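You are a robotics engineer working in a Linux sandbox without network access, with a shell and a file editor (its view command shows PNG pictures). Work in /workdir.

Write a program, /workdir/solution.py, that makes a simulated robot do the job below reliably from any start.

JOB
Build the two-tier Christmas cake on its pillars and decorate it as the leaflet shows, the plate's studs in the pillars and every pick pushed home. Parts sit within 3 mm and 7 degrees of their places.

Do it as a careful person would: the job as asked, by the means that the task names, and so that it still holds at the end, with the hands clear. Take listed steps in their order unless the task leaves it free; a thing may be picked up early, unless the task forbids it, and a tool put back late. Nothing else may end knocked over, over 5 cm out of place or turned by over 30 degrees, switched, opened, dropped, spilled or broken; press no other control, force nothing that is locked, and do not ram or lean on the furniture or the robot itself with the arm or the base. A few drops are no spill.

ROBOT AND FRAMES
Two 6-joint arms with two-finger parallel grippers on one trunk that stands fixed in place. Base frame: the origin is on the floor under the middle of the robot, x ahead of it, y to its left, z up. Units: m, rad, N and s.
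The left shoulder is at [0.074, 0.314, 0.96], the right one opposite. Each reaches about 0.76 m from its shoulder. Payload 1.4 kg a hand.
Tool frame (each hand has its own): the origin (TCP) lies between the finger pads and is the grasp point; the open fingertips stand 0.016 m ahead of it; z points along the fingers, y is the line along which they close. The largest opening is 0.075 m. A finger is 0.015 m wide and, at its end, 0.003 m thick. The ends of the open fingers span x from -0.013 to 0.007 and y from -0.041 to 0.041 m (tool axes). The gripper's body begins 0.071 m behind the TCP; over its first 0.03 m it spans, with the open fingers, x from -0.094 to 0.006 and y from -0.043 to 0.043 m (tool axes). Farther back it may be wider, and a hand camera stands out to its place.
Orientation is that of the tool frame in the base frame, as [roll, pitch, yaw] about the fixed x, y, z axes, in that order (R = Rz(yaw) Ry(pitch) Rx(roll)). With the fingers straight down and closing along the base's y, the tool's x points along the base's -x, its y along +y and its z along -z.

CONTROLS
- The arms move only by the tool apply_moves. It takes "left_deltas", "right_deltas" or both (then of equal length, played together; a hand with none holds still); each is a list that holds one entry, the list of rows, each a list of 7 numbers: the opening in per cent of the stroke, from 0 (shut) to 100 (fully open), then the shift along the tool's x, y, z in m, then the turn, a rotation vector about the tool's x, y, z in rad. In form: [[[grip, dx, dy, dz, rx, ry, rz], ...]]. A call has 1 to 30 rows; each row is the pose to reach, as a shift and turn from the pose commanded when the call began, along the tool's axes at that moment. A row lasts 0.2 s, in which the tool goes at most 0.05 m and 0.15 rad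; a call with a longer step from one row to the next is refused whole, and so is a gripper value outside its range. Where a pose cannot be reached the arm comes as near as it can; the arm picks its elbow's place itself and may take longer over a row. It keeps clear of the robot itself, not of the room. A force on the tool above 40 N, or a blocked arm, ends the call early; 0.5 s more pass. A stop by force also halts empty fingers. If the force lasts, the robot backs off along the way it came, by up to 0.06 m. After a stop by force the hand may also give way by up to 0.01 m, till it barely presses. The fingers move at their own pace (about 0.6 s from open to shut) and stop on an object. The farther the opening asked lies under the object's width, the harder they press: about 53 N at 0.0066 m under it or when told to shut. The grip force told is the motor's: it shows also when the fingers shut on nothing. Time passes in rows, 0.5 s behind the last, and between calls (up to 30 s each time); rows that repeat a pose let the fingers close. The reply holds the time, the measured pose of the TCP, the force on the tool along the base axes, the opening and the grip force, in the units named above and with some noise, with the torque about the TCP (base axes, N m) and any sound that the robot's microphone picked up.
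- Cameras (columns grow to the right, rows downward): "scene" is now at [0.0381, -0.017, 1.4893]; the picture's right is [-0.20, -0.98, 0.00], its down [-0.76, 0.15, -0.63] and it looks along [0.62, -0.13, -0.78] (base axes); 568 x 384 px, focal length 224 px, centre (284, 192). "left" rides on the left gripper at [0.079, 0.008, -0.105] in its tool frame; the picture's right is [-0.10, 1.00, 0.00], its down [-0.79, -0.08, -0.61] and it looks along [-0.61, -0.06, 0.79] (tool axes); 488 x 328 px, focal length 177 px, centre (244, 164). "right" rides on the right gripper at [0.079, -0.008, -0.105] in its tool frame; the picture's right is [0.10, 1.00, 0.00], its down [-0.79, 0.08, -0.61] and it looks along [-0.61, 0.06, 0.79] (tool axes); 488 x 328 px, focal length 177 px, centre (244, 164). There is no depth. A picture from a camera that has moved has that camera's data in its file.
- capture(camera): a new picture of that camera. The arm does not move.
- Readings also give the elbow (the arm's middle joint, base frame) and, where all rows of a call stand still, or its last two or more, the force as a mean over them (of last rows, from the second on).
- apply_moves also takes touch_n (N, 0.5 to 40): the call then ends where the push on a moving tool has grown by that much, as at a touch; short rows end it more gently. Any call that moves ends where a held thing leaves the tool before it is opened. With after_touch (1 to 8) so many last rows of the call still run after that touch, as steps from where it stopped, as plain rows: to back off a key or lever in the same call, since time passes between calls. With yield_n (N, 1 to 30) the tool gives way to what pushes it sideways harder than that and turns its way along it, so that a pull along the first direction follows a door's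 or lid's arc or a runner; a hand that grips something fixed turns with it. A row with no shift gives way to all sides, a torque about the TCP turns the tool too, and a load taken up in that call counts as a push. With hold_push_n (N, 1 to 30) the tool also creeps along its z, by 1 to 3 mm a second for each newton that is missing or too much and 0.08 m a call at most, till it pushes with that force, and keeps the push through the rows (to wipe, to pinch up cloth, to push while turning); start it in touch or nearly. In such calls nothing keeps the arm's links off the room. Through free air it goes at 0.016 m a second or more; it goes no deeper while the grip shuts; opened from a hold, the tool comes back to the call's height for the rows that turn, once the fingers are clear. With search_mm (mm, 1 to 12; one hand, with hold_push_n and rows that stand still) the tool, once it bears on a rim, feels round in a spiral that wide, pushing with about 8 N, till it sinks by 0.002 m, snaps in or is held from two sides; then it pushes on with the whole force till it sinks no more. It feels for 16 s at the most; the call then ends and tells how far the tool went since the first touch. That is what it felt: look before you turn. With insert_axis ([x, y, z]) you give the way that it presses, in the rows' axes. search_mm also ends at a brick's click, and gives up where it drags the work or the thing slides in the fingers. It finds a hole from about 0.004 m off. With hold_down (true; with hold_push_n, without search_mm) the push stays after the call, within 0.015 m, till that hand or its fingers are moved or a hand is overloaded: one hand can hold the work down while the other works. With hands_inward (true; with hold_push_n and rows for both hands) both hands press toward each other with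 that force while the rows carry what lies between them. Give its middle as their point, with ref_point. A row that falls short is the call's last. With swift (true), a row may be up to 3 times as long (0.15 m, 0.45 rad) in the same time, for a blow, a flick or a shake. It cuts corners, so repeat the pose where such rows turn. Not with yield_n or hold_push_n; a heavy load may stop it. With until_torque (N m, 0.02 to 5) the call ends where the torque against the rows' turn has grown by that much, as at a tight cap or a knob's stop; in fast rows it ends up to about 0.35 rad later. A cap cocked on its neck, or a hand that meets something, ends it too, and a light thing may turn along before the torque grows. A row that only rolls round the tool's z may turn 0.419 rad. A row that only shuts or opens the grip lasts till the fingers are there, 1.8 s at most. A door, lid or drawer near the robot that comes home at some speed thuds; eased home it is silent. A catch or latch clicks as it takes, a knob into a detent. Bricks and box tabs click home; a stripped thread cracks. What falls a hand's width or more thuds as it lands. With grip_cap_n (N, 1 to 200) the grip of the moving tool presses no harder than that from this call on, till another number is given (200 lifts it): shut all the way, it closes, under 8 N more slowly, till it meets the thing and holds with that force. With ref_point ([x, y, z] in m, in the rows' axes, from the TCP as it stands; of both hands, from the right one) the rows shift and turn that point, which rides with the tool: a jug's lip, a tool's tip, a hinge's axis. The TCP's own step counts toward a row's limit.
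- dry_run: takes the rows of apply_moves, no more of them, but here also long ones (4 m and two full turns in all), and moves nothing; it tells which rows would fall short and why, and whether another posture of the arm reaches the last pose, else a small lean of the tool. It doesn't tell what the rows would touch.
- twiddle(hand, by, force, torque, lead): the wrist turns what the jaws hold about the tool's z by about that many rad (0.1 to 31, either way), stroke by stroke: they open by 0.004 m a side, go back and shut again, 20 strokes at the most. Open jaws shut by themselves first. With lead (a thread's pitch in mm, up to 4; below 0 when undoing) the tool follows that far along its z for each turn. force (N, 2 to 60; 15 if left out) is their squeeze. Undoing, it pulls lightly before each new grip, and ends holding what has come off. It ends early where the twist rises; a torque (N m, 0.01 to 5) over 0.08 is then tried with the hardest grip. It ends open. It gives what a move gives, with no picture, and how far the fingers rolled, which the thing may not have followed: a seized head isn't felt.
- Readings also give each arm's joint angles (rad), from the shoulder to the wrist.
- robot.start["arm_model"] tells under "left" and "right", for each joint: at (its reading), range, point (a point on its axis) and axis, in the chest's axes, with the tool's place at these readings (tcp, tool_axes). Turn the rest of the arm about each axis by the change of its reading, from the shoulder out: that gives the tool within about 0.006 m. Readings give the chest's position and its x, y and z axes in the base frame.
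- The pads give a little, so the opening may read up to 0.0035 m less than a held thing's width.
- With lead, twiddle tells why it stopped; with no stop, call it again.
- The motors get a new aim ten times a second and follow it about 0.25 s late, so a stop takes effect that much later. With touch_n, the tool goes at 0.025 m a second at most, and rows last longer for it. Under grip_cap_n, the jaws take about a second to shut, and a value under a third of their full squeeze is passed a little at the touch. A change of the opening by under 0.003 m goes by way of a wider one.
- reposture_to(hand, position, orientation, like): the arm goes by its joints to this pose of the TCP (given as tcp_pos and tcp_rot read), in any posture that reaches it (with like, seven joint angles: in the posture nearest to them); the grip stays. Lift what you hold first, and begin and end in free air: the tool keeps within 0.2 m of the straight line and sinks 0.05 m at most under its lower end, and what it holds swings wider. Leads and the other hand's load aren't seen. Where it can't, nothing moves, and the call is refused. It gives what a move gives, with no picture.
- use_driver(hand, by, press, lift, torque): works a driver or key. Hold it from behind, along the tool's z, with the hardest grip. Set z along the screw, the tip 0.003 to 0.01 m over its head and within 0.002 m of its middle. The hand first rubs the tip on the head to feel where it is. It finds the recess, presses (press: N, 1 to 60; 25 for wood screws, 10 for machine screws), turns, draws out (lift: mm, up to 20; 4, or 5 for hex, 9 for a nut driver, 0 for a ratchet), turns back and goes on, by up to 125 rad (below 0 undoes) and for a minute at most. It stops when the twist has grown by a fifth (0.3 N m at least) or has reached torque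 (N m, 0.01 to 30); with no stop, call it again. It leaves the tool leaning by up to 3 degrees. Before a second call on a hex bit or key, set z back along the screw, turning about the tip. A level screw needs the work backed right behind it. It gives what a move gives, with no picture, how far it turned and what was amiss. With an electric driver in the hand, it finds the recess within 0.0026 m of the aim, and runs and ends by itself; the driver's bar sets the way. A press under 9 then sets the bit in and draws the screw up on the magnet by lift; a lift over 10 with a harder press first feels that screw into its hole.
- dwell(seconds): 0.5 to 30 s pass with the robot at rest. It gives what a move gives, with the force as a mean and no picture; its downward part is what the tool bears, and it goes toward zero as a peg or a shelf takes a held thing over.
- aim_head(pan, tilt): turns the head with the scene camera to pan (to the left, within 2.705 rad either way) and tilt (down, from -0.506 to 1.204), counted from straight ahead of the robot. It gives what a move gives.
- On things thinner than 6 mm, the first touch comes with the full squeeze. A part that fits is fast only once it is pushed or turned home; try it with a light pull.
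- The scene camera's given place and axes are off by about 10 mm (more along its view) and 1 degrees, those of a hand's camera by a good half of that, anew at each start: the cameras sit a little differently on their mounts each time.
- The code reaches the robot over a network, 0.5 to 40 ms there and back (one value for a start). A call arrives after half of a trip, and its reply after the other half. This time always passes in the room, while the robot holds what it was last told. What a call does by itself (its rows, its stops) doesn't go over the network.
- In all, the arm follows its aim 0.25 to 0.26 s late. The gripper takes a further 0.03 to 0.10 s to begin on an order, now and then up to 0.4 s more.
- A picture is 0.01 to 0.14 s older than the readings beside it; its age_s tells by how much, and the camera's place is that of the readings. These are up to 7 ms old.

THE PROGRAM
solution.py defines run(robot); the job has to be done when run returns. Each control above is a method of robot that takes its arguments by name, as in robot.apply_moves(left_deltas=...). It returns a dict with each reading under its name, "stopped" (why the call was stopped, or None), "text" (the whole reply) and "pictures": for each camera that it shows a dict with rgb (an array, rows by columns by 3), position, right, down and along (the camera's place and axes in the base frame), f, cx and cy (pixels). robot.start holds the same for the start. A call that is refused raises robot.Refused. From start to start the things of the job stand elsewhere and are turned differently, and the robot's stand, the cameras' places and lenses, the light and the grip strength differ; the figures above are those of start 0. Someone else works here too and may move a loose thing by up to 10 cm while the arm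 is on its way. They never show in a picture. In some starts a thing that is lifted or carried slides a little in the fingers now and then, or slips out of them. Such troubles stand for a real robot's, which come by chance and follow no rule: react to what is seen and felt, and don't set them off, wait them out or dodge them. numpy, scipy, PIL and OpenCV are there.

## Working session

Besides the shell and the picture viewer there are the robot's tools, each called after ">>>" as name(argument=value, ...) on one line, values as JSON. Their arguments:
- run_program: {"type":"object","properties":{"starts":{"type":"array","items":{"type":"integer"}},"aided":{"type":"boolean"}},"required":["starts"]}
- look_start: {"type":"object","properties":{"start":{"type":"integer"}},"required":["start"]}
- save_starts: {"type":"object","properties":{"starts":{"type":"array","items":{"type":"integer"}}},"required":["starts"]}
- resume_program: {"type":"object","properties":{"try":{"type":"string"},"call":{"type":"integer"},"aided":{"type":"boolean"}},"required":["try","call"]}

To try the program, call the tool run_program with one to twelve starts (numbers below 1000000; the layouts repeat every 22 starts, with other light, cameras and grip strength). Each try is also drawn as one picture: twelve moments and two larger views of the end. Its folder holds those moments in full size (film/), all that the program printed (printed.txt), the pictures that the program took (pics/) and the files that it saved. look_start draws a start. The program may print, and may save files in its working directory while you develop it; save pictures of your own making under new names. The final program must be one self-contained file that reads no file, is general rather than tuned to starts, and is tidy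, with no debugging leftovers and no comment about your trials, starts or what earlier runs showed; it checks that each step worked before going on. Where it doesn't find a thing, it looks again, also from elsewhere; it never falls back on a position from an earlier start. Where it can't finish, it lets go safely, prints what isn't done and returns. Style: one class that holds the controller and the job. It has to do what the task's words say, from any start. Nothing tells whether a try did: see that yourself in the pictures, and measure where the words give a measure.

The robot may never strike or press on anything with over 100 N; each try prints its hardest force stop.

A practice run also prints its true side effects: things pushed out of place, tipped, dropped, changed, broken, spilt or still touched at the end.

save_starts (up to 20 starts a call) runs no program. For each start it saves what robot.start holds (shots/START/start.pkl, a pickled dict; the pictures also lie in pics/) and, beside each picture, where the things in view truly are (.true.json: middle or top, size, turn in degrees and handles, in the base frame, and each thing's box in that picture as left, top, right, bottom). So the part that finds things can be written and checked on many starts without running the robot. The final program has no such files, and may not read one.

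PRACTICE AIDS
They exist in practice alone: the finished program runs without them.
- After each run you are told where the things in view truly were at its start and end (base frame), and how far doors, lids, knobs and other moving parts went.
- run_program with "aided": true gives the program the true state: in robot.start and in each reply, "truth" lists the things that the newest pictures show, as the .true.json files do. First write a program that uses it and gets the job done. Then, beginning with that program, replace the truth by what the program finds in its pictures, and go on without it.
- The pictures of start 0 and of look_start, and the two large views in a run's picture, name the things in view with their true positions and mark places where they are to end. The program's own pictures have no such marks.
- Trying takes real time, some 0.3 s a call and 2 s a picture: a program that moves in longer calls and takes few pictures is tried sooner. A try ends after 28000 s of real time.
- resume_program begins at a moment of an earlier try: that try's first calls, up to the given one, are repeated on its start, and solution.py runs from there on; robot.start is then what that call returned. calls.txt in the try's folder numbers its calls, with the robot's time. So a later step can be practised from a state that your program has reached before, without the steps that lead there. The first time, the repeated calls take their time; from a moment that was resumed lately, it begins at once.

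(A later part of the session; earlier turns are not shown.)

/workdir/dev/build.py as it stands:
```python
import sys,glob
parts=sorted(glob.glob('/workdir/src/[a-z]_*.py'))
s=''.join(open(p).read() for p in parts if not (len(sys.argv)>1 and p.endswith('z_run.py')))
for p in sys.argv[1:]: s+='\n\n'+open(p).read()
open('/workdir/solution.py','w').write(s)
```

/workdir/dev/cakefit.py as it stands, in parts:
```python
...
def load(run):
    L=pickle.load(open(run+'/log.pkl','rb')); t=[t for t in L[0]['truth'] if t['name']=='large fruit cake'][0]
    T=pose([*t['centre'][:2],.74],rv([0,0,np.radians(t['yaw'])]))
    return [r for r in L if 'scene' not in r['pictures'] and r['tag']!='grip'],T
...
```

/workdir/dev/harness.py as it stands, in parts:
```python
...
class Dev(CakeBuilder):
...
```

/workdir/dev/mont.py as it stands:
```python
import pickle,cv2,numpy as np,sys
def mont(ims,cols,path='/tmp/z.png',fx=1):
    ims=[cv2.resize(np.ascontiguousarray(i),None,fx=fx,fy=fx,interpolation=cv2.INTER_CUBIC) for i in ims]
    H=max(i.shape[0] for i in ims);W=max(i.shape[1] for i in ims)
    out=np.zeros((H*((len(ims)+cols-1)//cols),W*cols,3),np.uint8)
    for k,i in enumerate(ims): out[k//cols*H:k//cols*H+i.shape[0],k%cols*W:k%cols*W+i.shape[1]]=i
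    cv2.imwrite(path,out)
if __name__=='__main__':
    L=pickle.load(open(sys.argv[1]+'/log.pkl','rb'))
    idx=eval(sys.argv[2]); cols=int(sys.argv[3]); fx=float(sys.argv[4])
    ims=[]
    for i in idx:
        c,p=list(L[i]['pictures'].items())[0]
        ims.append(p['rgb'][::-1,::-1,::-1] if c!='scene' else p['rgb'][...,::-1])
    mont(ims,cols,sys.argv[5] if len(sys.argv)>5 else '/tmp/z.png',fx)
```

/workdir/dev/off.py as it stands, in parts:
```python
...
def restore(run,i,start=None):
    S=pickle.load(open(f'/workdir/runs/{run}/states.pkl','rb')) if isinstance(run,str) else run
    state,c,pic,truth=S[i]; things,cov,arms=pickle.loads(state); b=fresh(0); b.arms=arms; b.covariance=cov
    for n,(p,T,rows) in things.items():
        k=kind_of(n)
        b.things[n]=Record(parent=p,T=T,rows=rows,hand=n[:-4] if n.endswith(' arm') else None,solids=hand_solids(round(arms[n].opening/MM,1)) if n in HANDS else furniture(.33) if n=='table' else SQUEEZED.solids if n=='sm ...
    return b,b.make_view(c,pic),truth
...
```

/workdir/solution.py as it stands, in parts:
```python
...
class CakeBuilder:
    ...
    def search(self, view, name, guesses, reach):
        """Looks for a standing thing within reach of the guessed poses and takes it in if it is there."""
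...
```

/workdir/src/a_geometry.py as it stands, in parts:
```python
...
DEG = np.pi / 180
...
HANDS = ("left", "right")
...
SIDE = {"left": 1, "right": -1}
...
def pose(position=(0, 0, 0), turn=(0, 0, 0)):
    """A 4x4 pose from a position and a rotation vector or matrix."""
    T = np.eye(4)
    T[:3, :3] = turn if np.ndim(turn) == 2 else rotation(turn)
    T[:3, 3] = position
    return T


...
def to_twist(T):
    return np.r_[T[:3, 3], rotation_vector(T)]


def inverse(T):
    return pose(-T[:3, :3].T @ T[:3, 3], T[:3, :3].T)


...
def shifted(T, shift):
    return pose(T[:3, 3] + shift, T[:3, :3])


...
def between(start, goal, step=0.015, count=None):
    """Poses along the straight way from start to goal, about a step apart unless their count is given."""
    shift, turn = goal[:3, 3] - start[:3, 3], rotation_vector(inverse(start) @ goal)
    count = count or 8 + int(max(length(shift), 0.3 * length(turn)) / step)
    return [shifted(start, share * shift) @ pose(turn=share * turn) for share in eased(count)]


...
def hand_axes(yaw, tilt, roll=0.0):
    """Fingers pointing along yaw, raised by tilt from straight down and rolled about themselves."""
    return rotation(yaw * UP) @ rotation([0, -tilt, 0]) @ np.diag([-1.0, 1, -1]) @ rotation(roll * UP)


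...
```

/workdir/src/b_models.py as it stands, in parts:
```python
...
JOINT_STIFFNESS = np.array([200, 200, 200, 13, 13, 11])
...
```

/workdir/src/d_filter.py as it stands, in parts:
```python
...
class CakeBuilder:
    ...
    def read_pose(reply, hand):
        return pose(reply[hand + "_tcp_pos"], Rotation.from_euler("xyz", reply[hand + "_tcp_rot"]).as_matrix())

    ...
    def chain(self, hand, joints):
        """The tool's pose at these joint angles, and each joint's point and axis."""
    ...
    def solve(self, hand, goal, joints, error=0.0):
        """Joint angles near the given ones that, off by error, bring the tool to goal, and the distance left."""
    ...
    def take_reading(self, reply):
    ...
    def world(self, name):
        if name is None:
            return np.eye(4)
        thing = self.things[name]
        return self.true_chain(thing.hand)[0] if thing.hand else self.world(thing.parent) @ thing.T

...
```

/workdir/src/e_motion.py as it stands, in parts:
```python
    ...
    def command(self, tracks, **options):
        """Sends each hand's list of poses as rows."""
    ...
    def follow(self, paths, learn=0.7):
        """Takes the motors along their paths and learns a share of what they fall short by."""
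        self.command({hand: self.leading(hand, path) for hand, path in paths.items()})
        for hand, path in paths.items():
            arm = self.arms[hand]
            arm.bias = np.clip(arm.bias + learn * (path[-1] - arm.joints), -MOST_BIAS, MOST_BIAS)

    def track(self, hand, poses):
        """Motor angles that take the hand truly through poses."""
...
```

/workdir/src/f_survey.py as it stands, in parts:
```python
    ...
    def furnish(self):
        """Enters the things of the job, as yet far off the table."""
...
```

```bash
cd /workdir/runs; grep -l hands_inward */solution.py | sed 's/_.*//' | sort -u | tr '\n' ' '; echo; grep -il -E 'overhang' */solution.py | sed 's/_.*//' | sort -u | tr '\n' ' '; echo; ls | sed 's/_.*//' | sort | uniq -c | awk '{printf "%s:%s ",$2,$1}'; echo; for d in 051* 052*; do echo -n "$d: "; grep -E ' held | carry \[' $d/log.txt | grep -v ' 0.0 span' | head -8 | python3 -c "
import sys,re
for l in sys.stdin:
    s=re.search(r'span ([\d.]+)',l).group(1)
    if ' held ' in l:
        v=[list(map(float,x.split())) for x in re.findall(r'\[([-\d. ]+)\]',l)[:3]]
        print('<%s x%.0f z%.0f p%.0f>'%(s[:2],v[2][0],v[2][2],v[2][4]),end=' ')
    else:
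        f=[eval(x) for x in re.findall(r'\), (\[[^\]]*\])\)',l)]
        print('%s F%.1f'%(s[:2],(f[0][1]-f[1][1])/2),end=' ')
print()"; done
```

```text
002:1 003:1 004:1 005:1 006:1 007:3 008:1 009:1 010:3 011:2 012:1 013:1 014:1 015:1 016:1 017:1 018:1 019:1 020:11 021:1 022:1 023:1 024:1 025:1 026:1 027:1 028:1 029:3 031:4 032:12 033:1 034:1 035:1 036:1 037:1 038:1 039:1 040:1 041:1 042:2 043:12 044:12 045:8 046:12 047:3 048:3 049:10 050:10 051:12 052:12 
051_start29: 051_start33: 71 F6.2 71 F4.8 <76 x16 z-37 p-5> 71 F5.5 <75 x15 z-40 p-4> 69 F6.1 <74 x15 z-40 p-4> <74 x19 z-42 p-8> 
051_start40: 70 F7.0 70 F3.2 <78 x15 z-37 p-4> 71 F5.3 <75 x16 z-38 p-6> 70 F5.5 <77 x15 z-39 p-4> <77 x12 z-40 p0> 
051_start44: 70 F7.5 71 F3.6 <75 x18 z-38 p-8> 72 F5.6 <73 x17 z-41 p-6> 70 F6.2 <74 x17 z-41 p-7> <75 x18 z-41 p-7> 
051_start46: 71 F7.8 71 F3.4 <76 x15 z-38 p-5> 71 F4.8 <75 x16 z-40 p-4> 69 F6.6 <74 x14 z-41 p-2> <74 x15 z-42 p-3> 
051_start47: 
051_start48: 70 F9.8 71 F2.8 <75 x15 z-38 p-3> 71 F5.0 <74 x13 z-39 p-1> 70 F7.3 <75 x13 z-39 p-1> <73 x13 z-39 p-0> 
051_start51: 71 F7.5 71 F3.4 <76 x15 z-39 p-3> 69 F5.7 <72 x13 z-42 p1> 68 F6.3 <72 x12 z-42 p1> <72 x13 z-42 p-0> 
051_start54: 72 F8.6 73 F3.7 <78 x12 z-38 p0> 72 F6.2 <75 x11 z-39 p2> 71 F7.4 <74 x11 z-39 p2> <74 x10 z-40 p3> 
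051_start58: 72 F7.7 71 F3.8 <76 x13 z-37 p-1> 70 F6.1 <75 x13 z-40 p-1> 70 F6.6 <74 x14 z-40 p-1> <75 x20 z-41 p-10> 
051_start60: 70 F7.8 70 F2.8 <75 x13 z-37 p-1> 68 F5.2 <70 x11 z-39 p2> 68 F6.4 <72 x11 z-40 p2> <73 x12 z-40 p1> 
051_start64: 72 F8.3 71 F4.2 <74 x15 z-36 p-3> 69 F5.0 <71 x13 z-37 p-0> 66 F6.8 <72 x12 z-38 p0> <72 x13 z-38 p-0> 
052_start100: 70 F6.7 71 F3.4 <78 x12 z-38 p1> 68 F4.8 <74 x14 z-40 p-2> 64 F6.3 <74 x15 z-41 p-4> <74 x18 z-42 p-8> 
052_start101: 052_start102: 72 F8.6 70 F4.5 <75 x12 z-39 p-0> 74 F2.9 <77 x21 z-43 p-12> 62 F0.4 63 F0.2 69 F-0.2 
052_start103: 71 F7.4 73 F2.8 <76 x15 z-39 p-4> 72 F4.4 <74 x17 z-42 p-6> 69 F5.4 <73 x15 z-44 p-4> <73 x16 z-45 p-5> 
052_start104: 70 F8.2 70 F2.5 <76 x16 z-36 p-4> 69 F6.2 <72 x14 z-39 p-2> 68 F6.2 <73 x15 z-39 p-2> <72 x19 z-40 p-8> 
052_start105: 71 F6.2 71 F2.9 <76 x13 z-36 p-0> 71 F4.9 <72 x17 z-39 p-6> 70 F4.7 <74 x18 z-41 p-7> <74 x17 z-45 p-6> 
052_start11: 70 F6.8 71 F3.5 <76 x14 z-38 p-2> 69 F5.8 <74 x12 z-42 p0> 69 F6.5 <74 x11 z-43 p2> <74 x17 z-44 p-6> 
052_start29: 71 F8.1 71 F3.8 <75 x14 z-38 p-1> 70 F4.7 <73 x12 z-40 p1> 69 F6.2 <73 x13 z-41 p-0> <73 x13 z-41 p-1> 
052_start33: 052_start40: 71 F6.8 72 F4.2 <78 x15 z-38 p-3> 71 F4.8 <73 x14 z-40 p-2> 69 F5.0 <75 x13 z-42 p0> <75 x20 z-43 p-8> 
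052_start47: 052_start58: 71 F8.1 71 F3.5 <76 x15 z-37 p-3> 70 F5.2 <73 x14 z-39 p-2> 68 F7.0 <74 x14 z-40 p-2> <74 x17 z-41 p-6> Traceback (most recent call last):
  File "<string>", line 4, in <module>
    s=re.search(r'span ([\d.]+)',l).group(1)
      ^^^^^^^^^^^^^^^^^^^^^^^^^^^^^^^^^^^
AttributeError: 'NoneType' object has no attribute 'group'
Traceback (most recent call last):
  File "<string>", line 4, in <module>
    s=re.search(r'span ([\d.]+)',l).group(1)
      ^^^^^^^^^^^^^^^^^^^^^^^^^^^^^^^^^^^
AttributeError: 'NoneType' object has no attribute 'group'
Traceback (most recent call last):
  File "<string>", line 4, in <module>
    s=re.search(r'span ([\d.]+)',l).group(1)
      ^^^^^^^^^^^^^^^^^^^^^^^^^^^^^^^^^^^
AttributeError: 'NoneType' object has no attribute 'group'
Traceback (most recent call last):
  File "<string>", line 4, in <module>
    s=re.search(r'span ([\d.]+)',l).group(1)
      ^^^^^^^^^^^^^^^^^^^^^^^^^^^^^^^^^^^
AttributeError: 'NoneType' object has no attribute 'group'
```

```bash
cd /workdir; ls runs/052_start102 runs/030* 2>/dev/null | head -30; grep -rl --include='*.py' --include='calls.txt' -e hands_inward -e hold_push . /tmp/*.py | head -20; for r in 020 025 026 027 028 029 031 033 034 035 036 037 038 039 040 041 042; do f=$(ls -d runs/${r}_* | head -1); echo "$f $(head -c 150 $f/calls.txt | tr '\n' '|')"; done; sed -n '/checkpoint small/,$p' runs/052_start101/log.txt | grep '  steer' | cut -c1-160 | head -50
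```

```text
runs/052_start102:
calls.txt
ck_holly.pkl
ck_pillar.pkl
ck_plate.pkl
ck_small.pkl
ck_tree.pkl
ck_trouble666.pkl
ck_trouble679.pkl
ck_trouble687.pkl
ck_trouble695.pkl
film
film.png
fits.txt
log.txt
pics
printed.txt
solution.py
states.pkl
runs/020_start0 1 3.8 s apply_moves|2 9.3 s apply_moves|3 10.4 s aim_head|4 10.4 s capture|5 10.5 s capture|6 10.6 s capture|
runs/025_start5 1 6.5 s apply_moves|2 7.5 s apply_moves|3 8.2 s apply_moves|4 8.9 s apply_moves|5 9.7 s apply_moves|6 10.4 s apply_moves|7 11.1 s apply_moves|8 11.8 s
runs/026_start5 1 6.7 s apply_moves|2 7.4 s apply_moves|3 10.2 s apply_moves|4 12.9 s apply_moves|5 13.6 s apply_moves|6 14.4 s apply_moves|7 15.1 s apply_moves|8 15.
runs/027_start5 1 3.6 s apply_moves|2 6.8 s apply_moves|3 8.0 s aim_head|4 8.0 s capture|5 17.0 s capture|6 17.2 s capture|7 21.1 s apply_moves|8 25.9 s apply_moves|9
runs/028_start5 1 3.6 s apply_moves|2 6.8 s apply_moves|3 8.0 s aim_head|4 8.0 s capture|5 15.8 s capture|6 16.0 s capture|7 19.5 s apply_moves|8 24.3 s apply_moves|9
runs/029_start2 1 4.5 s apply_moves|2 7.5 s apply_moves|3 8.6 s aim_head|4 8.7 s capture|5 21.4 s apply_moves|6 26.5 s apply_moves|7 26.5 s capture|8 30.4 s apply_mov
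runs/031_start0 1 3.8 s apply_moves|2 9.4 s apply_moves|3 10.6 s aim_head|4 10.6 s capture|5 23.4 s apply_moves|6 23.5 s capture|7 29.8 s apply_moves|8 29.8 s capture
runs/033_start17 1 3.6 s apply_moves|2 7.1 s apply_moves|3 8.1 s aim_head|4 8.1 s capture|5 23.6 s apply_moves|6 23.6 s capture|7 31.2 s apply_moves|8 32.9 s apply_mov
runs/034_start17 1 3.6 s apply_moves|2 7.1 s apply_moves|3 8.1 s aim_head|4 8.1 s capture|5 23.6 s apply_moves|6 23.6 s capture|7 31.2 s apply_moves|8 32.9 s apply_mov
runs/035_start17 1 3.6 s apply_moves|2 7.1 s apply_moves|3 8.1 s aim_head|4 8.1 s capture|5 23.6 s apply_moves|6 23.6 s capture|7 31.2 s apply_moves|8 32.9 s apply_mov
runs/036_start17 1 3.6 s apply_moves|2 7.1 s apply_moves|3 8.1 s aim_head|4 8.1 s capture|5 23.6 s apply_moves|6 23.6 s capture|7 31.2 s apply_moves|8 32.9 s apply_mov
runs/037_start17 1 3.6 s apply_moves|2 7.1 s apply_moves|3 8.1 s aim_head|4 8.1 s capture|5 23.6 s apply_moves|6 23.6 s capture|7 31.2 s apply_moves|8 32.9 s apply_mov
runs/038_start17 1 3.6 s apply_moves|2 7.1 s apply_moves|3 8.1 s aim_head|4 8.1 s capture|5 23.6 s apply_moves|6 23.6 s capture|7 31.2 s apply_moves|8 32.9 s apply_mov
runs/039_start17 1 3.6 s apply_moves|2 7.1 s apply_moves|3 8.1 s aim_head|4 8.1 s capture|5 23.6 s apply_moves|6 23.6 s capture|7 31.2 s apply_moves|8 32.9 s apply_mov
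runs/040_start17 1 3.6 s apply_moves|2 7.1 s apply_moves|3 8.1 s aim_head|4 8.1 s capture|5 23.6 s apply_moves|6 23.6 s capture|7 31.2 s apply_moves|8 32.9 s apply_mov
runs/041_start17 1 3.6 s apply_moves|2 7.1 s apply_moves|3 8.1 s aim_head|4 8.1 s capture|5 23.6 s apply_moves|6 23.6 s capture|7 31.2 s apply_moves|8 32.9 s apply_mov
runs/042_start0 1 3.8 s apply_moves|2 9.5 s apply_moves|3 10.6 s aim_head|4 10.6 s capture|5 25.6 s apply_moves|6 25.6 s capture|7 32.9 s apply_moves|8 33.9 s apply_m
#223 c749   steer 24.3 [0.9 -4.0 -0.0] [10.8 -1.8 -1.3] span 67.9 [-4.9, 8.9, -0.7] [-3.9, -8.9, -4.4]
#223 c750   steer 22.6 [0.8 -3.0 -0.5] [10.1 -1.7 -0.9] span 67.3 [-0.2, 8.0, -0.3] [-5.4, -8.6, -3.8]
#223 c751   steer 20.9 [1.0 0.2 -0.7] [6.2 -1.3 -0.3] span 67.5 [-1.4, 8.7, -0.7] [-2.2, -9.3, -2.4]
#223 c752   steer 19.2 [0.9 2.0 0.5] [3.7 -1.0 0.3] span 67.3 [-3.8, 8.0, -3.2] [-3.5, -8.8, -3.0]
#223 c753   steer 17.5 [-0.4 2.9 0.3] [2.8 -1.0 -0.3] span 67.9 [-0.1, 6.9, -0.1] [2.0, -6.8, -1.6]
#223 c754   steer 15.8 [0.2 1.5 0.2] [4.4 -0.8 -1.2] span 68.3 [-0.3, 7.3, -1.4] [-1.8, -7.9, -1.0]
#223 c755   steer 14.1 [1.3 2.2 1.4] [1.7 -0.4 0.1] span 67.5 [-5.4, 6.9, -3.4] [-4.0, -8.3, -2.8]
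#223 c756   steer 12.4 [-0.9 2.1 0.4] [0.7 -0.6 -0.7] span 67.8 [0.0, 7.2, -1.1] [1.3, -7.5, -1.2]
#223 c757   steer 10.7 [-1.2 1.7 -1.1] [0.3 -0.7 -0.0] span 67.4 [0.8, 7.1, -0.8] [0.9, -7.2, -0.7]
#223 c758   steer 9.0 [0.9 1.2 1.2] [0.3 -0.2 -0.6] span 67.2 [0.5, 6.8, -1.4] [-3.9, -7.7, -2.2]
#225 c761   steer 5.7 [-0.2 1.2 0.0] [-1.2 -0.2 0.4] span 66.7 [-1.2, 6.7, -2.5] [-0.3, -7.5, -0.7]
#225 c762   steer 5.4 [-0.4 0.2 -0.8] [-0.7 -0.4 0.0] span 66.6 [-4.2, 6.9, -1.7] [0.7, -7.8, -1.1]
#225 c763   steer 5.0 [-0.5 0.0 -0.7] [-0.6 -0.4 0.1] span 66.1 [-5.9, 7.8, -3.1] [2.7, -8.0, -1.4]
#227 c766   steer 3.7 [0.4 -2.3 -0.0] [2.2 0.3 -0.5] span 66.5 [-5.2, 7.6, -2.3] [-3.6, -8.0, -2.3]
#227 c767   steer 4.3 [-0.1 -2.7 -0.5] [3.2 0.2 -0.3] span 66.3 [-1.6, 7.9, -2.0] [-3.5, -6.9, -2.5]
#227 c768   steer 5.0 [-0.5 -1.0 -1.0] [0.8 0.1 0.9] span 65.7 [-2.9, 7.8, -2.4] [3.5, -6.1, -0.7]
#229 c771   steer 5.0 [-0.1 -1.0 -0.0] [1.3 0.4 1.1] span 66.0 [0.6, 8.5, -2.4] [1.7, -7.5, -2.3]
#229 c772   steer 3.7 [0.9 2.9 2.0] [-3.7 0.7 1.7] span 66.0 [-0.6, 7.5, -3.9] [-4.6, -7.8, -2.0]
#229 c773   steer 2.5 [-0.6 4.0 -1.7] [-6.3 0.3 2.5] span 66.5 [2.6, 7.3, -2.0] [1.6, -6.5, 0.2]
#229 c774   steer 1.2 [0.8 1.9 0.5] [-3.5 0.6 1.1] span 67.1 [0.0, 6.8, -3.5] [-4.7, -9.4, -1.2]
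#229 c775   steer -0.0 [1.1 2.6 0.3] [-5.5 0.8 1.9] span 66.6 [-5.2, 6.6, -2.8] [0.3, -8.4, -1.0]
#229 c776   steer -1.3 [-1.4 -2.5 -3.1] [0.1 -0.1 0.4] span 66.6 [0.6, 7.3, 1.0] [0.3, -6.6, 1.1]
#229 c777   steer -2.5 [-2.0 -2.6 -3.7] [0.3 -0.3 0.8] span 65.4 [4.3, 8.3, 2.6] [4.4, -5.9, 1.7]
#229 c778   steer -3.8 [-4.0 -1.2 -4.0] [-2.0 -1.8 1.4] span 64.7 [4.4, 8.5, 1.4] [5.2, -6.7, 2.3]
#229 c779   steer -5.0 [-4.0 -0.6 -4.0] [-2.4 -2.7 1.4] span 65.5 [4.6, 9.1, 1.2] [5.0, -5.6, 2.7]
#231 c782   steer -0.1 [-1.2 -1.4 -0.0] [-1.5 2.3 1.1] span 63.5 [3.6, 7.6, 0.5] [3.7, -5.6, 1.2]
#231 c783   steer -1.0 [3.5 -0.9 3.6] [-0.1 3.5 1.7] span 60.3 [3.6, 5.5, 0.8] [-0.4, -5.9, 0.2]
#231 c784   steer -2.0 [4.0 -0.8 1.9] [0.8 3.4 2.2] span 60.0 [1.6, 6.7, -0.2] [-3.9, -5.9, -0.7]
#231 c785   steer -3.0 [4.0 0.3 1.2] [-0.5 3.4 2.5] span 59.8 [-2.5, 7.1, -1.4] [0.7, -6.8, 0.7]
#231 c786   steer -4.0 [4.0 0.6 0.2] [-0.8 3.2 2.6] span 59.9 [0.9, 6.2, 0.7] [-0.2, -6.4, 2.0]
#231 c787   steer -5.0 [3.6 -1.3 -0.3] [1.3 3.1 2.9] span 59.4 [-5.7, 6.3, -2.0] [-4.3, -7.5, 0.8]
```

```bash
cd /workdir; cat dev/blob.py; ls /tmp/t*.py; cat > /tmp/g1.py <<'E'
exec(open('/workdir/dev/off.py').read())
import re
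np.set_printoptions(formatter={'float': lambda x: '%5.1f' % x})
for run in sys.argv[1:]:
    S=pickle.load(open(f'/workdir/runs/{run}/states.pkl','rb'))
    idx=[int(l.split()[0][1:]) for l in open(f'/workdir/runs/{run}/log.txt') if ' held [' in l][:3]
    print(run)
    for i in [idx[0]-4]+[k-2 for k in idx]:
        b,v,t=restore(S,i)
        for h in HANDS:
            a=b.arms[h]; T,points,axes=b.chain(h,a.joints)
            lead=b.solve(h,a.command,a.joints)[0]-a.joints
            ff=np.cross(axes, T[:3, 3] - points) @ a.push / JOINT_STIFFNESS
            print(i,h[0],'q',a.joints/DEG,'bias',a.bias*1e3,'lead-ff',(lead-ff)*1e3,'sense',a.sense.round().astype(int))
print(b.arms['left'].limits.T/DEG)
E
python3 /tmp/g1.py 052_start102 052_start58 052_start101 052_start100
```

```text
"""blob.py run tag [state index] -> /tmp/blob.py; prints the call to resume from"""
import sys,pickle,zlib,base64,re
calls,d=pickle.load(open(f'/workdir/runs/{sys.argv[1]}/ck_{sys.argv[2]}.pkl','rb'))
if len(sys.argv)>3:
    i=int(sys.argv[3]); S=pickle.load(open(f'/workdir/runs/{sys.argv[1]}/states.pkl','rb'))
    things,d['covariance'],d['arms']=pickle.loads(S[i][0])
    for n,(p,T,rows) in things.items(): d['things'][n].parent,d['things'][n].T=p,T
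    L=open(f'/workdir/runs/{sys.argv[1]}/fits.txt').read().splitlines(); calls=int(L[i].split()[1][1:]); print(L[i][:60])
    while i+1<len(L) and int(L[i+1].split()[1][1:])==calls+1: i+=1; calls+=1
for n,t in d['things'].items():
    if n!='table' and t.solids: t.solids=()
for a in d['arms'].values(): a.opening=None
d['reading']={}
open('/tmp/blob.py','w').write('BLOB=%r\n'%base64.b85encode(zlib.compress(pickle.dumps((calls,d))))); print('call',calls)
/tmp/t1.py
/tmp/t10.py
/tmp/t2.py
/tmp/t3.py
/tmp/t4.py
/tmp/t5.py
/tmp/t6.py
/tmp/t7.py
/tmp/t8.py
/tmp/t9.py
052_start102
200 l q [ 43.7  49.2 104.1 -31.4  62.7 -17.9] bias [  3.8  -8.6 -32.5  80.0   6.8  10.3] lead-ff [  3.5 -12.7 -30.9  79.3  -0.6   5.4] sense [-1  1 -1 -1 -1 -1]
200 r q [-15.5  36.3 118.4  26.0  31.7 -96.6] bias [ -1.0  -1.0   2.0   5.3  -8.8  -0.4] lead-ff [  0.9   2.8   0.9  -2.4 -15.0   5.1] sense [ 1  1  1 -1 -1  1]
202 l q [ 43.7  47.7 110.3 -55.0  58.1  -9.4] bias [  2.9 -12.2 -35.1  80.0   7.6  11.1] lead-ff [ -3.2 -21.0 -20.5  84.5   5.3  13.9] sense [-1 -1  1 -1 -1  1]
202 r q [-17.1  37.7 114.1  43.8  15.6 -110.1] bias [ -1.3  -4.3   3.5   5.2 -10.4   1.4] lead-ff [ -6.7   3.6  -1.3   5.0  -2.3 -14.9] sense [-1  1 -1  1 -1 -1]
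204 l q [ 29.5   6.9 124.4 -27.4  43.7 -13.9] bias [  2.9 -12.2 -35.1  80.0   7.6  11.1] lead-ff [  5.4  15.8 -93.2 172.5  23.5 -19.3] sense [-1 -1 -1  1 -1 -1]
204 r q [  4.8  -0.4 125.1   4.5  19.9 -41.4] bias [ -1.3  -4.3   3.5   5.2 -10.4   1.4] lead-ff [ -5.4  -2.1  -4.0   0.0  23.0  -0.7] sense [ 1 -1 -1 -1  1  1]
052_start58
179 l q [ 43.0  43.9 114.2 -36.7  64.2 -16.8] bias [ -0.8   4.3  -3.6  -1.9  -0.5   0.4] lead-ff [ -1.5   6.6  -3.8 -14.2  -7.6   4.2] sense [ 1  1 -1 -1 -1  1]
179 r q [-10.9  34.8 121.2  21.6  31.4 -92.8] bias [ -1.4   3.3  -5.7  11.7  -8.9   1.9] lead-ff [  0.5   6.7  -6.7   3.8 -13.3   6.2] sense [ 1  1  1 -1 -1  1]
181 l q [ 43.3  43.8 119.2 -59.3  60.5  -8.8] bias [ -0.8   3.9  -5.8   3.9  -1.5   2.4] lead-ff [ -7.7   0.7   8.4 -14.6  -6.8   7.2] sense [-1 -1  1 -1 -1  1]
181 r q [-12.6  35.5 117.7  37.3  14.7 -103.9] bias [ -0.4  -1.1  -1.3   5.9  -9.9   8.0] lead-ff [ -4.3   2.4  -0.8 -10.5   0.9  -6.0] sense [-1  1 -1  1 -1 -1]
183 l q [ 34.1   7.6 123.7 -26.7  51.8 -11.8] bias [ -0.8   3.9  -5.8   3.9  -1.5   2.4] lead-ff [-10.6  -3.3  -5.0  29.3 -16.9 -13.9] sense [-1 -1 -1  1 -1 -1]
183 r q [  2.1   1.8 121.3  16.7  17.0 -53.4] bias [ -0.4  -1.1  -1.3   5.9  -9.9   8.0] lead-ff [ -2.3  -3.7  -3.7  10.5  14.6  10.3] sense [ 1 -1 -1 -1  1  1]
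185 l q [ 16.2  24.8  96.9  -7.6  32.6 -24.3] bias [ -0.8   3.9  -5.8   3.9  -1.5   2.4] lead-ff [-10.6  13.1  -7.7  20.1 -13.8 -13.5] sense [-1  1 -1  1 -1 -1]
185 r q [ 12.0  22.7  98.6  -4.0  27.0 -29.6] bias [ -0.4  -1.1  -1.3   5.9  -9.9   8.0] lead-ff [ -5.4   9.9  -8.9  15.6  -2.7  -1.1] sense [ 1  1 -1 -1  1  1]
052_start101
215 l q [ 40.2  55.5  90.1 -17.6  58.0 -16.6] bias [  0.1   0.7  -3.4  17.4 -14.0  22.2] lead-ff [  2.4   0.7  -1.8   7.1 -17.8  30.2] sense [ 1  1  1 -1 -1  1]
215 r q [-15.0  43.9 104.8  36.8  33.2 -93.6] bias [  6.6  -2.6  22.8 -41.6 -15.6  27.4] lead-ff [  8.5   0.1  23.6 -55.4 -23.0  36.3] sense [ 1  1  1 -1 -1  1]
217 l q [ 40.6  54.3  97.0 -41.3  53.0  -5.7] bias [  0.9  -1.3  -1.8  15.6 -13.1  28.9] lead-ff [ -5.8 -12.7  11.8  -7.7 -15.6  26.2] sense [-1 -1  1 -1 -1  1]
217 r q [-16.0  44.8 100.8  51.1  16.4 -103.4] bias [  8.0  -9.0  28.1 -47.7 -15.2  34.4] lead-ff [ -1.0  -9.4  35.8 -77.6 -10.7  37.0] sense [-1  1 -1  1 -1 -1]
219 l q [ 28.0  18.8 109.6 -15.5  41.1 -10.9] bias [  0.9  -1.3  -1.8  15.6 -13.1  28.9] lead-ff [ -9.2   4.9 -21.3  37.8 -22.2   5.5] sense [-1 -1 -1  1 -1 -1]
219 r q [  2.8  11.9 112.8  14.5  21.2 -44.1] bias [  8.0  -9.0  28.1 -47.7 -15.2  34.4] lead-ff [  3.5 -15.4  34.4 -90.6  11.5  61.4] sense [ 1 -1 -1 -1  1  1]
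221 l q [  9.5  47.6  57.9  20.1  24.6 -26.9] bias [  0.9  -1.3  -1.8  15.6 -13.1  28.9] lead-ff [ -9.4  35.3 -36.1  49.5 -18.7  -3.5] sense [-1  1 -1  1 -1 -1]
221 r q [ 13.6  50.2  55.8  16.7  29.7 -26.4] bias [  8.0  -9.0  28.1 -47.7 -15.2  34.4] lead-ff [ -1.5  -1.9  22.2 -34.8   3.6  21.1] sense [ 1  1 -1  1  1  1]
052_start100
184 l q [ 36.7  49.3 101.5 -19.2  52.6 -24.9] bias [  2.2   0.9  -0.1  -0.5  -5.1  -1.2] lead-ff [  1.2   7.0  -7.6  -3.5 -12.5   1.0] sense [ 1  1 -1 -1 -1  1]
184 r q [-10.3  32.8 127.3   4.9  31.0 -71.3] bias [ -0.8  -1.0   0.5  -2.8  -7.5  -4.5] lead-ff [  1.8  -1.8   3.3 -14.0 -10.5   6.4] sense [ 1  1  1 -1 -1  1]
186 l q [ 36.4  49.0 107.2 -45.2  46.2 -11.9] bias [  3.6   2.9  -6.0   1.0  -1.0   4.0] lead-ff [ -6.5   5.3   0.9   2.1  -9.5   2.7] sense [-1  0  1 -1 -1  1]
186 r q [-11.3  29.9 130.8  -2.9  15.2 -64.1] bias [ -1.5  -0.7  -1.0   0.5  -1.2   3.9] lead-ff [ -8.3  -5.5   9.4 -42.3  -1.7  17.4] sense [-1 -1  1 -1 -1  1]
188 l q [ 32.1  21.2 105.5 -14.8  42.3 -13.8] bias [  3.6   2.9  -6.0   1.0  -1.0   4.0] lead-ff [ -3.8   2.0 -12.4  40.0 -13.0 -15.9] sense [-1 -1 -1  1 -1 -1]
188 r q [ -3.6   0.7 123.8  12.7  18.9 -42.5] bias [ -1.5  -0.7  -1.0   0.5  -1.2   3.9] lead-ff [ -3.8  -0.2  -3.0   8.2   4.9  -8.7] sense [ 1 -1 -1  1  1  1]
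190 l q [ 15.8  47.0  61.7   9.8  33.1 -21.7] bias [  3.6   2.9  -6.0   1.0  -1.0   4.0] lead-ff [ -5.7  13.7 -10.7  27.7 -12.9 -11.0] sense [-1  1 -1  1 -1 -1]
190 r q [  6.8  43.5  64.3  21.1  21.8 -33.7] bias [ -1.5  -0.7  -1.0   0.5  -1.2   3.9] lead-ff [ -7.2   8.6   1.1   4.1   3.2  -9.0] sense [ 1  1 -1  1  1  1]
[[-148.0 -88.0   2.0 -88.0   2.0 -118.0]
 [173.0 118.0 175.0  88.0 178.0 118.0]]
```

```bash
cd /workdir; cat > /tmp/g2.py <<'E'
exec(open('/workdir/dev/off.py').read())
np.set_printoptions(formatter={'float': lambda x: '%5.0f' % x})
for arg in sys.argv[1:]:
    run,h=arg.split(':')
    S=pickle.load(open(f'/workdir/runs/{run}/states.pkl','rb')); L=open(f'/workdir/runs/{run}/fits.txt').read().splitlines()
    print(arg); old=np.zeros(6)
    for i in range(len(S)):
        a=pickle.loads(S[i][0])[2][h]
        if abs((a.bias-old)/[1,1,1,2,2,2]).max()>.011: print(L[i][:14],'q',a.joints/DEG,'bias',a.bias*1e3,a.load); old=a.bias
st=pickle.load(open('/workdir/shots/0/start.pkl','rb')); print(st['arm_model']['left']['range'])
E
python3 /tmp/g2.py 052_start102:left 052_start101:right 052_start58:left; grep -n -E '==|checkpoint' runs/052_start102/log.txt | cut -c1-120 | head -40
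```

```text
052_start102:left
#111 c323 left q [   38    45    62    52    91     1] bias [    0     5   -13     4     3    -1] None
#134 c408 left q [    7    28    94    10    91     1] bias [    1     1    -1    -2     2     1] None
#139 c425 left q [   40    35    67    28    94     3] bias [    1     6   -14     7     4     3] pillar 2
#153 c485 left q [   40    31    90     6    95     5] bias [    1    30   -40    80     6     5] None
#155 c490 left q [    1    36    69    37    91     4] bias [   11    40   -40    80    28     9] None
#196 c626 righ q [  -46     1    98    58    86    -4] bias [   20    14   -40    80    40    32] None
#199 c642 left q [   44    39   106   -23    64   -17] bias [    6     5   -40    80    11    15] None
#200 c644 left q [   44    49   104   -31    63   -18] bias [    4    -9   -32    80     7    10] None
#210 c673 scen q [  -47    -4   100    58    84    -4] bias [   20    12   -40    80    40    26] None
052_start101:right
#8 c37 scene c q [  -43     0    91    64    90    -2] bias [   -5   -17    31   -15    -8     3] None
#28 c100 right q [   47    49    78     4    64   -19] bias [    0     7    -6   -10     3     8] None
#32 c107 right q [   49    60    69    -1    66   -17] bias [   -0    16   -27     0    10     8] None
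#40 c127 right q [   24    46    77    -0    95     3] bias [   -1     6   -10    -4    10     9] holly 3
#68 c206 left  q [   18    54    39    42    86    -4] bias [   -2   -13    28   -22    -1     6] None
#82 c252 left  q [   49    61    42    32    86    -4] bias [   -1     6    -8    -8     4     4] None
#96 c285 left  q [   20    24   101     2    83    -4] bias [    1    -1     8   -14     2     6] None
#108 c326 left q [  -42     1    90    65    90    -2] bias [   -5   -17    30   -19    -3     8] None
#114 c345 left q [   13    41    61    33    85    -4] bias [   -2    -7    17   -18    -1     6] None
#150 c488 scen q [  -43     1    91    64    90    -2] bias [   -2   -17    32   -18    -2    11] None
#151 c491 righ q [   30    32    83    16    94     1] bias [    2    -5    13   -18     4    11] None
#152 c493 righ q [   30    38    81    11    94     1] bias [    1     3     0   -12     4    15] None
#175 c588 left q [   20    38    67    30    85    -5] bias [    1    -8    20   -20     1     6] None
#190 c648 righ q [   -3    14   150   -40   110    11] bias [   10     3    14   -17    12    22] None
#192 c652 righ q [   -5    31   143   -51   109    12] bias [   12    15     6   -26    13    24] None
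#199 c676 righ q [   27    49    61    11    81    -4] bias [    2     1     2   -24     4     1] plate
#212 c727 righ q [  -10    22   138   -28    64   -21] bias [   10     2    14   -29     5    16] None
#217 c741 left q [  -16    45   101    51    16  -103] bias [    8    -9    28   -48   -15    34] None
#237 c804 scen q [  -43    -0    92    63    91    -1] bias [   -3   -19    35   -26    -1    15] None
052_start58:left
#121 c378 left q [   40    36    66    30    94     3] bias [   -0     8   -20    12    -1    -0] pillar 3
#131 c428 left q [   40    34    81    17    91     3] bias [   -3     1    -6     6    -5     0] None
[[-2.58309, 3.01942], [-1.53589, 2.05949], [0.0, 0.0], [0.03491, 3.05433], [-1.53589, 1.53589], [0.03491, 3.10669], [-2.05949, 2.05949]]
1:#3 c9 checkpoint tree
2:#3 c9 == tree left tilt 35 cost 0.61 39.2
12:#25 c77 == tree [-0.7 0.6 1.0 0.8 0.6 1.0] true [0.542, -0.016, 0.843] tilt 0 yaw -149.0 | est 0.5291 -0.0201 0.8442 
13:#25 c77 checkpoint holly
14:#25 c77 == holly 3 left tilt 45 cost 1.40 118.5
25:#55 c160 == holly 3 [0.6 -0.2 0.7 0.1 -0.1 0.8] true [0.573, -0.078, 0.824] tilt 0 yaw -74.0 | est 0.5585 -0.0837 0.8
26:#55 c160 == holly 2 left tilt 35 cost 1.25 220.4
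37:#85 c244 == holly 2 [0.7 1.6 0.4 0.5 0.1 0.1] true [0.584, 0.039, 0.824] tilt 0 yaw -116.0 | est 0.5719 0.0320 0.8244
38:#85 c244 == holly 1 left tilt 20 cost 1.06 327.9
48:#113 c324 == holly 1 [-0.0 -0.2 0.6 0.0 -0.2 -0.2] true [0.472, -0.012, 0.824] tilt 0 yaw 175.0 | est 0.4579 -0.0186 
49:#113 c324 checkpoint pillar
50:#113 c324 == pillar 3 left tilt 55 cost 0.96 427.4
59:#133 c403 == pillar 3 [0.1 0.8 0.0 0.5 -0.3 -1.1] true [0.593, -0.021, 0.825] tilt 0 yaw -131.0 | est 0.5786 -0.0305 
60:#133 c403 == pillar 2 left tilt 45 cost 0.79 518.6
70:#155 c486 == pillar 2 [-0.7 0.6 -0.0 1.0 0.3 -1.2] true [0.511, -0.058, 0.825] tilt 0 yaw -144.0 | est 0.4958 -0.0660
71:#155 c486 == pillar 1 left tilt 35 cost 0.62 600.9
80:#175 c562 == pillar 1 [-1.1 0.4 0.6 0.4 0.1 -0.1] true [0.52, 0.031, 0.825] tilt 0 yaw -155.0 | est 0.5061 0.0238 0.8
81:#175 c562 checkpoint plate
82:#175 c564 == plate right tilt 35 cost 0.80 683.3
91:#196 c621 == plate [0.9 0.0 0.3 0.1 0.7 -0.6] true [0.541, -0.016, 0.912] tilt 0 yaw -95.0 | est 0.5262 -0.0241 0.912
92:#196 c621 checkpoint small
94:#196 c621 == plan [418.0 -200.0 740.0 0.0 59.0] 753.9
96:#198 c634 == dragged [418.0 -200.0 740.0] true [0.434, -0.193, 0.77] tilt 0 yaw -119.0 | est 0.4139 -0.2019 0.7703 le
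98:#198 c634 == plan [413.9 -201.9 740.2 0.0 59.0] 800.1
100:#198 c634 == high [413.9 -201.9 790.2 0.0 75.0] [413.9 -81.9 956.0 0.0 75.0] [526.5 -23.6 956.0 0.0 75.0]
108:c654 == SOUND ['heard: thud, thud, thud, thud']
110:#210 c658 == TROUBLE in hands the small cake is not seen where it should be 62.8
119:#210 c666 == TROUBLE the small cake is not seen where it should be 885.5
120:#210 c666 checkpoint trouble666
121:#213 c679 == TROUBLE the small cake cannot be found 915.9
122:#214 c679 checkpoint trouble679
123:#217 c687 == TROUBLE the small cake cannot be found 922.8
124:#218 c687 checkpoint trouble687
125:#221 c695 == TROUBLE the small cake cannot be found 929.8
126:#222 c695 checkpoint trouble695
127:#222 c695 == GAVE UP it went wrong too often 929.8
```

```bash
cd /workdir; sed -n '474,490p' runs/052_start102/calls.txt; sed -n '66,70p' runs/052_start102/log.txt | cut -c1-200; cat > solution.py <<'E'
def run(robot):
    print(robot.start['text'])
    print([k for k in robot.start])
E
```

```text
474 591.6 s apply_moves
475 592.3 s apply_moves
476 592.3 s capture
477 592.4 s capture
478 593.7 s apply_moves
479 594.6 s apply_moves
480 595.3 s apply_moves
481 595.3 s capture
482 595.3 s capture
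483 597.7 s apply_moves
484 600.9 s apply_moves
485 600.9 s capture
486 600.9 s capture
487 603.1 s apply_moves
488 610.1 s apply_moves
489 611.2 s apply_moves
490 611.2 s capture
#147 c447 tip [-0.4 -0.1 -8.7] lean [0.0 0.1 -0.4] [2.8, -1.7, 1.0] true [0.51, -0.058, 0.891] tilt 0 yaw -145.0 | est 0.4946 -0.0659 0.8913 lean 0.3 yaw -147
#149 c472 tip [-0.8 0.3 -73.2] lean [0.4 0.2 -0.3] [-1.3, 1.7, 4.4] true [0.511, -0.058, 0.825] tilt 1 yaw -144.0 | est 0.4952 -0.0654 0.8251 lean 0.6 yaw -147
#151 c477 tip [-1.6 1.9 -69.4] lean [0.5 0.4 -0.8] [-1.6, 1.2, 6.4] true [0.511, -0.058, 0.824] tilt 0 yaw -144.0 | est 0.4964 -0.0663 0.8238 lean 0.8 yaw -147
#153 c482 tip [-1.8 3.9 -74.4] lean [1.0 0.3 -0.7] [-5.5, 4.2, 15.0] true [0.512, -0.058, 0.825] tilt 1 yaw -144.0 | est 0.4976 -0.0674 0.8243 lean 1.1 yaw -147
#155 c486 == pillar 2 [-0.7 0.6 -0.0 1.0 0.3 -1.2] true [0.511, -0.058, 0.825] tilt 0 yaw -144.0 | est 0.4958 -0.0660 0.8248 lean 1.1 yaw -148
```

>>> resume_program(try="052_start102", call=483)

```text
start 102: the program ran to its end; ended at 598 s after 0 calls; force stops 0; side effects: none; picture: runs/053_start102/film.png
truly, at the start (base frame, m): large fruit cake middle [0.541, -0.016, 0.783], turned -95.0 degrees; cake pillar middle [0.629, 0.292, 0.817], turned -116.0 degrees; holly pick middle [0.495, 0.352, 0.773], turned -116.0 degrees; cake pillar middle [0.603, 0.238, 0.817], turned -116.0 degrees; holly pick middle [0.469, 0.3, 0.773], turned -76.0 degrees; cake pillar middle [0.577, 0.185, 0.817], turned -116.0 degrees; holly pick middle [0.442, 0.248, 0.773], turned -36.0 degrees; sugar fir tree middle [0.543, 0.301, 0.792], turned -116.0 degrees; separator plate middle [0.526, -0.436, 0.763], turned -103.0 degrees; small fruit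 cake middle [0.476, -0.247, 0.77], turned -121.0 degrees; snowflake topper middle [0.512, 0.238, 0.789], turned -116.0 degrees; pillar block middle [0.54, 0.269, 0.758], turned -116.0 degrees
truly, at the end (base frame, m): large fruit cake middle [0.541, -0.016, 0.783], turned -96.0 degrees; cake pillar middle [0.63, 0.292, 0.817], turned -116.0 degrees; holly pick middle [0.472, -0.012, 0.824], turned 175.0 degrees; cake pillar middle [0.511, -0.058, 0.825], turned -144.0 degrees; holly pick middle [0.584, 0.039, 0.824], turned -116.0 degrees; cake pillar middle [0.593, -0.021, 0.825], turned -131.0 degrees; holly pick middle [0.572, -0.078, 0.824], turned -74.0 degrees; sugar fir tree middle [0.541, -0.016, 0.843], turned -148.0 degrees; separator plate middle [0.526, -0.436, 0.763], turned -103.0 degrees; small fruit cake middle [0.476, -0.247, 0.77], turned -121.0 degrees; snowflake topper middle [0.512, 0.238, 0.789], turned -116.0 degrees; two-tier fruitcake leaflet middle [0.813, -0.007, 0.873], turned -94.0 degrees; pillar block middle [0.54, 0.269, 0.758], turned -116.0 degrees
time: 597.7
left_tcp_pos: [0.5112, -0.0685, 0.8954]
left_tcp_rot: [-3.127, 0.876, 2.571]
left_force: [1.0, -0.9, 0.5]
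left_mean force: [-0.16, -0.06, 0.7]
left_moment: [0.04, 0.01, 0.03]
left_opening: 0.0421
left_finger_force: 0.0
left_joint angles: [0.703, 0.688, 0.0, 1.449, 0.131, 1.66, 0.086]
left_elbow: [0.2029, 0.1791, 1.1641]
left hand out of reach, approached as far as the arm can: row 1 (row 1: the arm can't take that pose from this posture; short by 0.0 m and 0.052 rad)
right_tcp_pos: [0.5069, -0.2361, 0.9585]
right_tcp_rot: [-3.026, 1.018, -2.36]
right_force: [0.7, 0.0, 0.9]
right_mean force: [0.83, 0.1, 0.05]
right_moment: [0.01, 0.04, -0.03]
right_opening: 0.0749
right_finger_force: 0.0
right_joint angles: [-0.016, 0.141, 0.0, 2.047, 0.042, 1.019, -0.457]
right_elbow: [0.1172, -0.301, 1.221]
left joints allow a turn about the tool's z of: [2.094, -1.92]
chest position: [-0.0, 0.0, 0.9599]
chest axes: [[1.0, 0.0, 0.0], [0.0, 1.0, 0.0], [0.0, 0.0, 1.0]]
head pan, tilt: [0.0, 0.899]
['stopped', 'text', 'time', 'left_tcp_pos', 'left_tcp_rot', 'left_force', 'left_mean force', 'left_moment', 'left_opening', 'left_finger_force', 'left_joint angles', 'left_elbow', 'left hand out of reach, approached as far as the arm can', 'right_tcp_pos', 'right_tcp_rot', 'right_force', 'right_mean force', 'right_moment', 'right_opening', 'right_finger_force', 'right_joint angles', 'right_elbow', "left joints allow a turn about the tool's z of", 'chest position', 'chest axes', 'head pan, tilt', 'pictures', 'arm_model']
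```

>>> resume_program(try="052_start102", call=480)

```text
start 102: the program ran to its end; ended at 595 s after 0 calls; force stops 0; side effects: tc pillar1 is still touched; picture: runs/054_start102/film.png
truly, at the start (base frame, m): large fruit cake middle [0.541, -0.016, 0.783], turned -95.0 degrees; cake pillar middle [0.629, 0.292, 0.817], turned -116.0 degrees; holly pick middle [0.495, 0.352, 0.773], turned -116.0 degrees; cake pillar middle [0.603, 0.238, 0.817], turned -116.0 degrees; holly pick middle [0.469, 0.3, 0.773], turned -76.0 degrees; cake pillar middle [0.577, 0.185, 0.817], turned -116.0 degrees; holly pick middle [0.442, 0.248, 0.773], turned -36.0 degrees; sugar fir tree middle [0.543, 0.301, 0.792], turned -116.0 degrees; separator plate middle [0.526, -0.436, 0.763], turned -103.0 degrees; small fruit cake middle [0.476, -0.247, 0.77], turned -121.0 degrees; snowflake topper middle [0.512, 0.238, 0.789], turned -116.0 degrees; pillar block middle [0.54, 0.269, 0.758], turned -116.0 degrees
truly, at the end (base frame, m): large fruit cake middle [0.541, -0.016, 0.783], turned -96.0 degrees; cake pillar middle [0.63, 0.292, 0.817], turned -116.0 degrees; holly pick middle [0.472, -0.012, 0.823], turned 175.0 degrees; cake pillar middle [0.512, -0.058, 0.825], turned -144.0 degrees; holly pick middle [0.584, 0.039, 0.823], turned -116.0 degrees; cake pillar middle [0.593, -0.021, 0.825], turned -131.0 degrees; holly pick middle [0.572, -0.078, 0.823], turned -74.0 degrees; sugar fir tree middle [0.541, -0.016, 0.842], turned -148.0 degrees; separator plate middle [0.526, -0.436, 0.763], turned -103.0 degrees; small fruit cake middle [0.476, -0.247, 0.77], turned -121.0 degrees; snowflake topper middle [0.512, 0.238, 0.789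], turned -116.0 degrees; two-tier fruitcake leaflet middle [0.813, -0.007, 0.873], turned -94.0 degrees; pillar block middle [0.54, 0.269, 0.758], turned -116.0 degrees
time: 595.3
left_tcp_pos: [0.5104, -0.0684, 0.8919]
left_tcp_rot: [-3.129, 0.869, 2.568]
left_force: [-4.8, 3.4, 15.0]
left_moment: [0.16, 0.12, -0.12]
left_opening: 0.02
left_finger_force: 34.6
left_joint angles: [0.703, 0.693, 0.0, 1.45, 0.131, 1.656, 0.084]
left_elbow: [0.204, 0.1781, 1.163]
right_tcp_pos: [0.5068, -0.236, 0.9585]
right_tcp_rot: [-3.026, 1.016, -2.36]
right_force: [1.0, -0.2, -0.6]
right_moment: [-0.01, 0.04, 0.01]
right_opening: 0.0749
right_finger_force: 0.0
right_joint angles: [-0.016, 0.141, 0.0, 2.047, 0.042, 1.019, -0.457]
right_elbow: [0.117, -0.3009, 1.221]
left joints allow a turn about the tool's z of: [2.094, -1.92]
chest position: [-0.0004, 0.0001, 0.9599]
chest axes: [[1.0, 0.0, 0.0004], [0.0, 1.0, -0.0002], [-0.0004, 0.0002, 1.0]]
head pan, tilt: [0.0, 0.899]
['stopped', 'text', 'time', 'left_tcp_pos', 'left_tcp_rot', 'left_force', 'left_moment', 'left_opening', 'left_finger_force', 'left_joint angles', 'left_elbow', 'right_tcp_pos', 'right_tcp_rot', 'right_force', 'right_moment', 'right_opening', 'right_finger_force', 'right_joint angles', 'right_elbow', "left joints allow a turn about the tool's z of", 'chest position', 'chest axes', 'head pan, tilt', 'pictures', 'arm_model']
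```

```bash
cd /workdir; cat > /tmp/t11.py <<'E'
def run(robot):
    b = Dev(robot); b.furnish()
    def show(tag):
        r = b.reading
        print(tag, r['time'], r['stopped'], [k + ':' + str(r[k]) for k in r if 'reach' in k], *[(to_twist(inverse(b.arms[h].command) @ b.read_pose(r, h)) * 1e3) for h in HANDS])
    def zero(): b.command({h: [b.arms[h].command] * 3 for h in HANDS}); show('zero')
    def re(h):
        a = b.arms[h]
        b.take_reading(b.robot.reposture_to(hand=h, position=a.command[:3, 3].tolist(), orientation=Rotation.from_matrix(a.command[:3, :3]).as_euler('xyz').tolist(), like=b.reading[h + '_joint angles'])); show('reposture')
    show('start'); zero()
    for h in HANDS: b.follow({h: b.track(h, between(b.world(h), pose((.5, .25 * SIDE[h], 1.0), hand_axes(0, .7))))})
    show('moved'); zero()
    for k in range(3): re('left'); zero()
    b.arms['left'].command = shifted(b.arms['left'].command, (.01, 0, .01)); show('desync'); re('left'); zero()
    T = b.arms['left'].command
    b.command({'left': between(T, shifted(T, (.35, 0, 0)))}); show('far'); zero()
    b.command({'left': between(b.arms['left'].command, T)}); show('back'); zero()
    re('left'); zero()
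    print(b.reading['text'])
E
python3 dev/build.py dev/harness.py /tmp/t11.py
```

```text
(no output)
```

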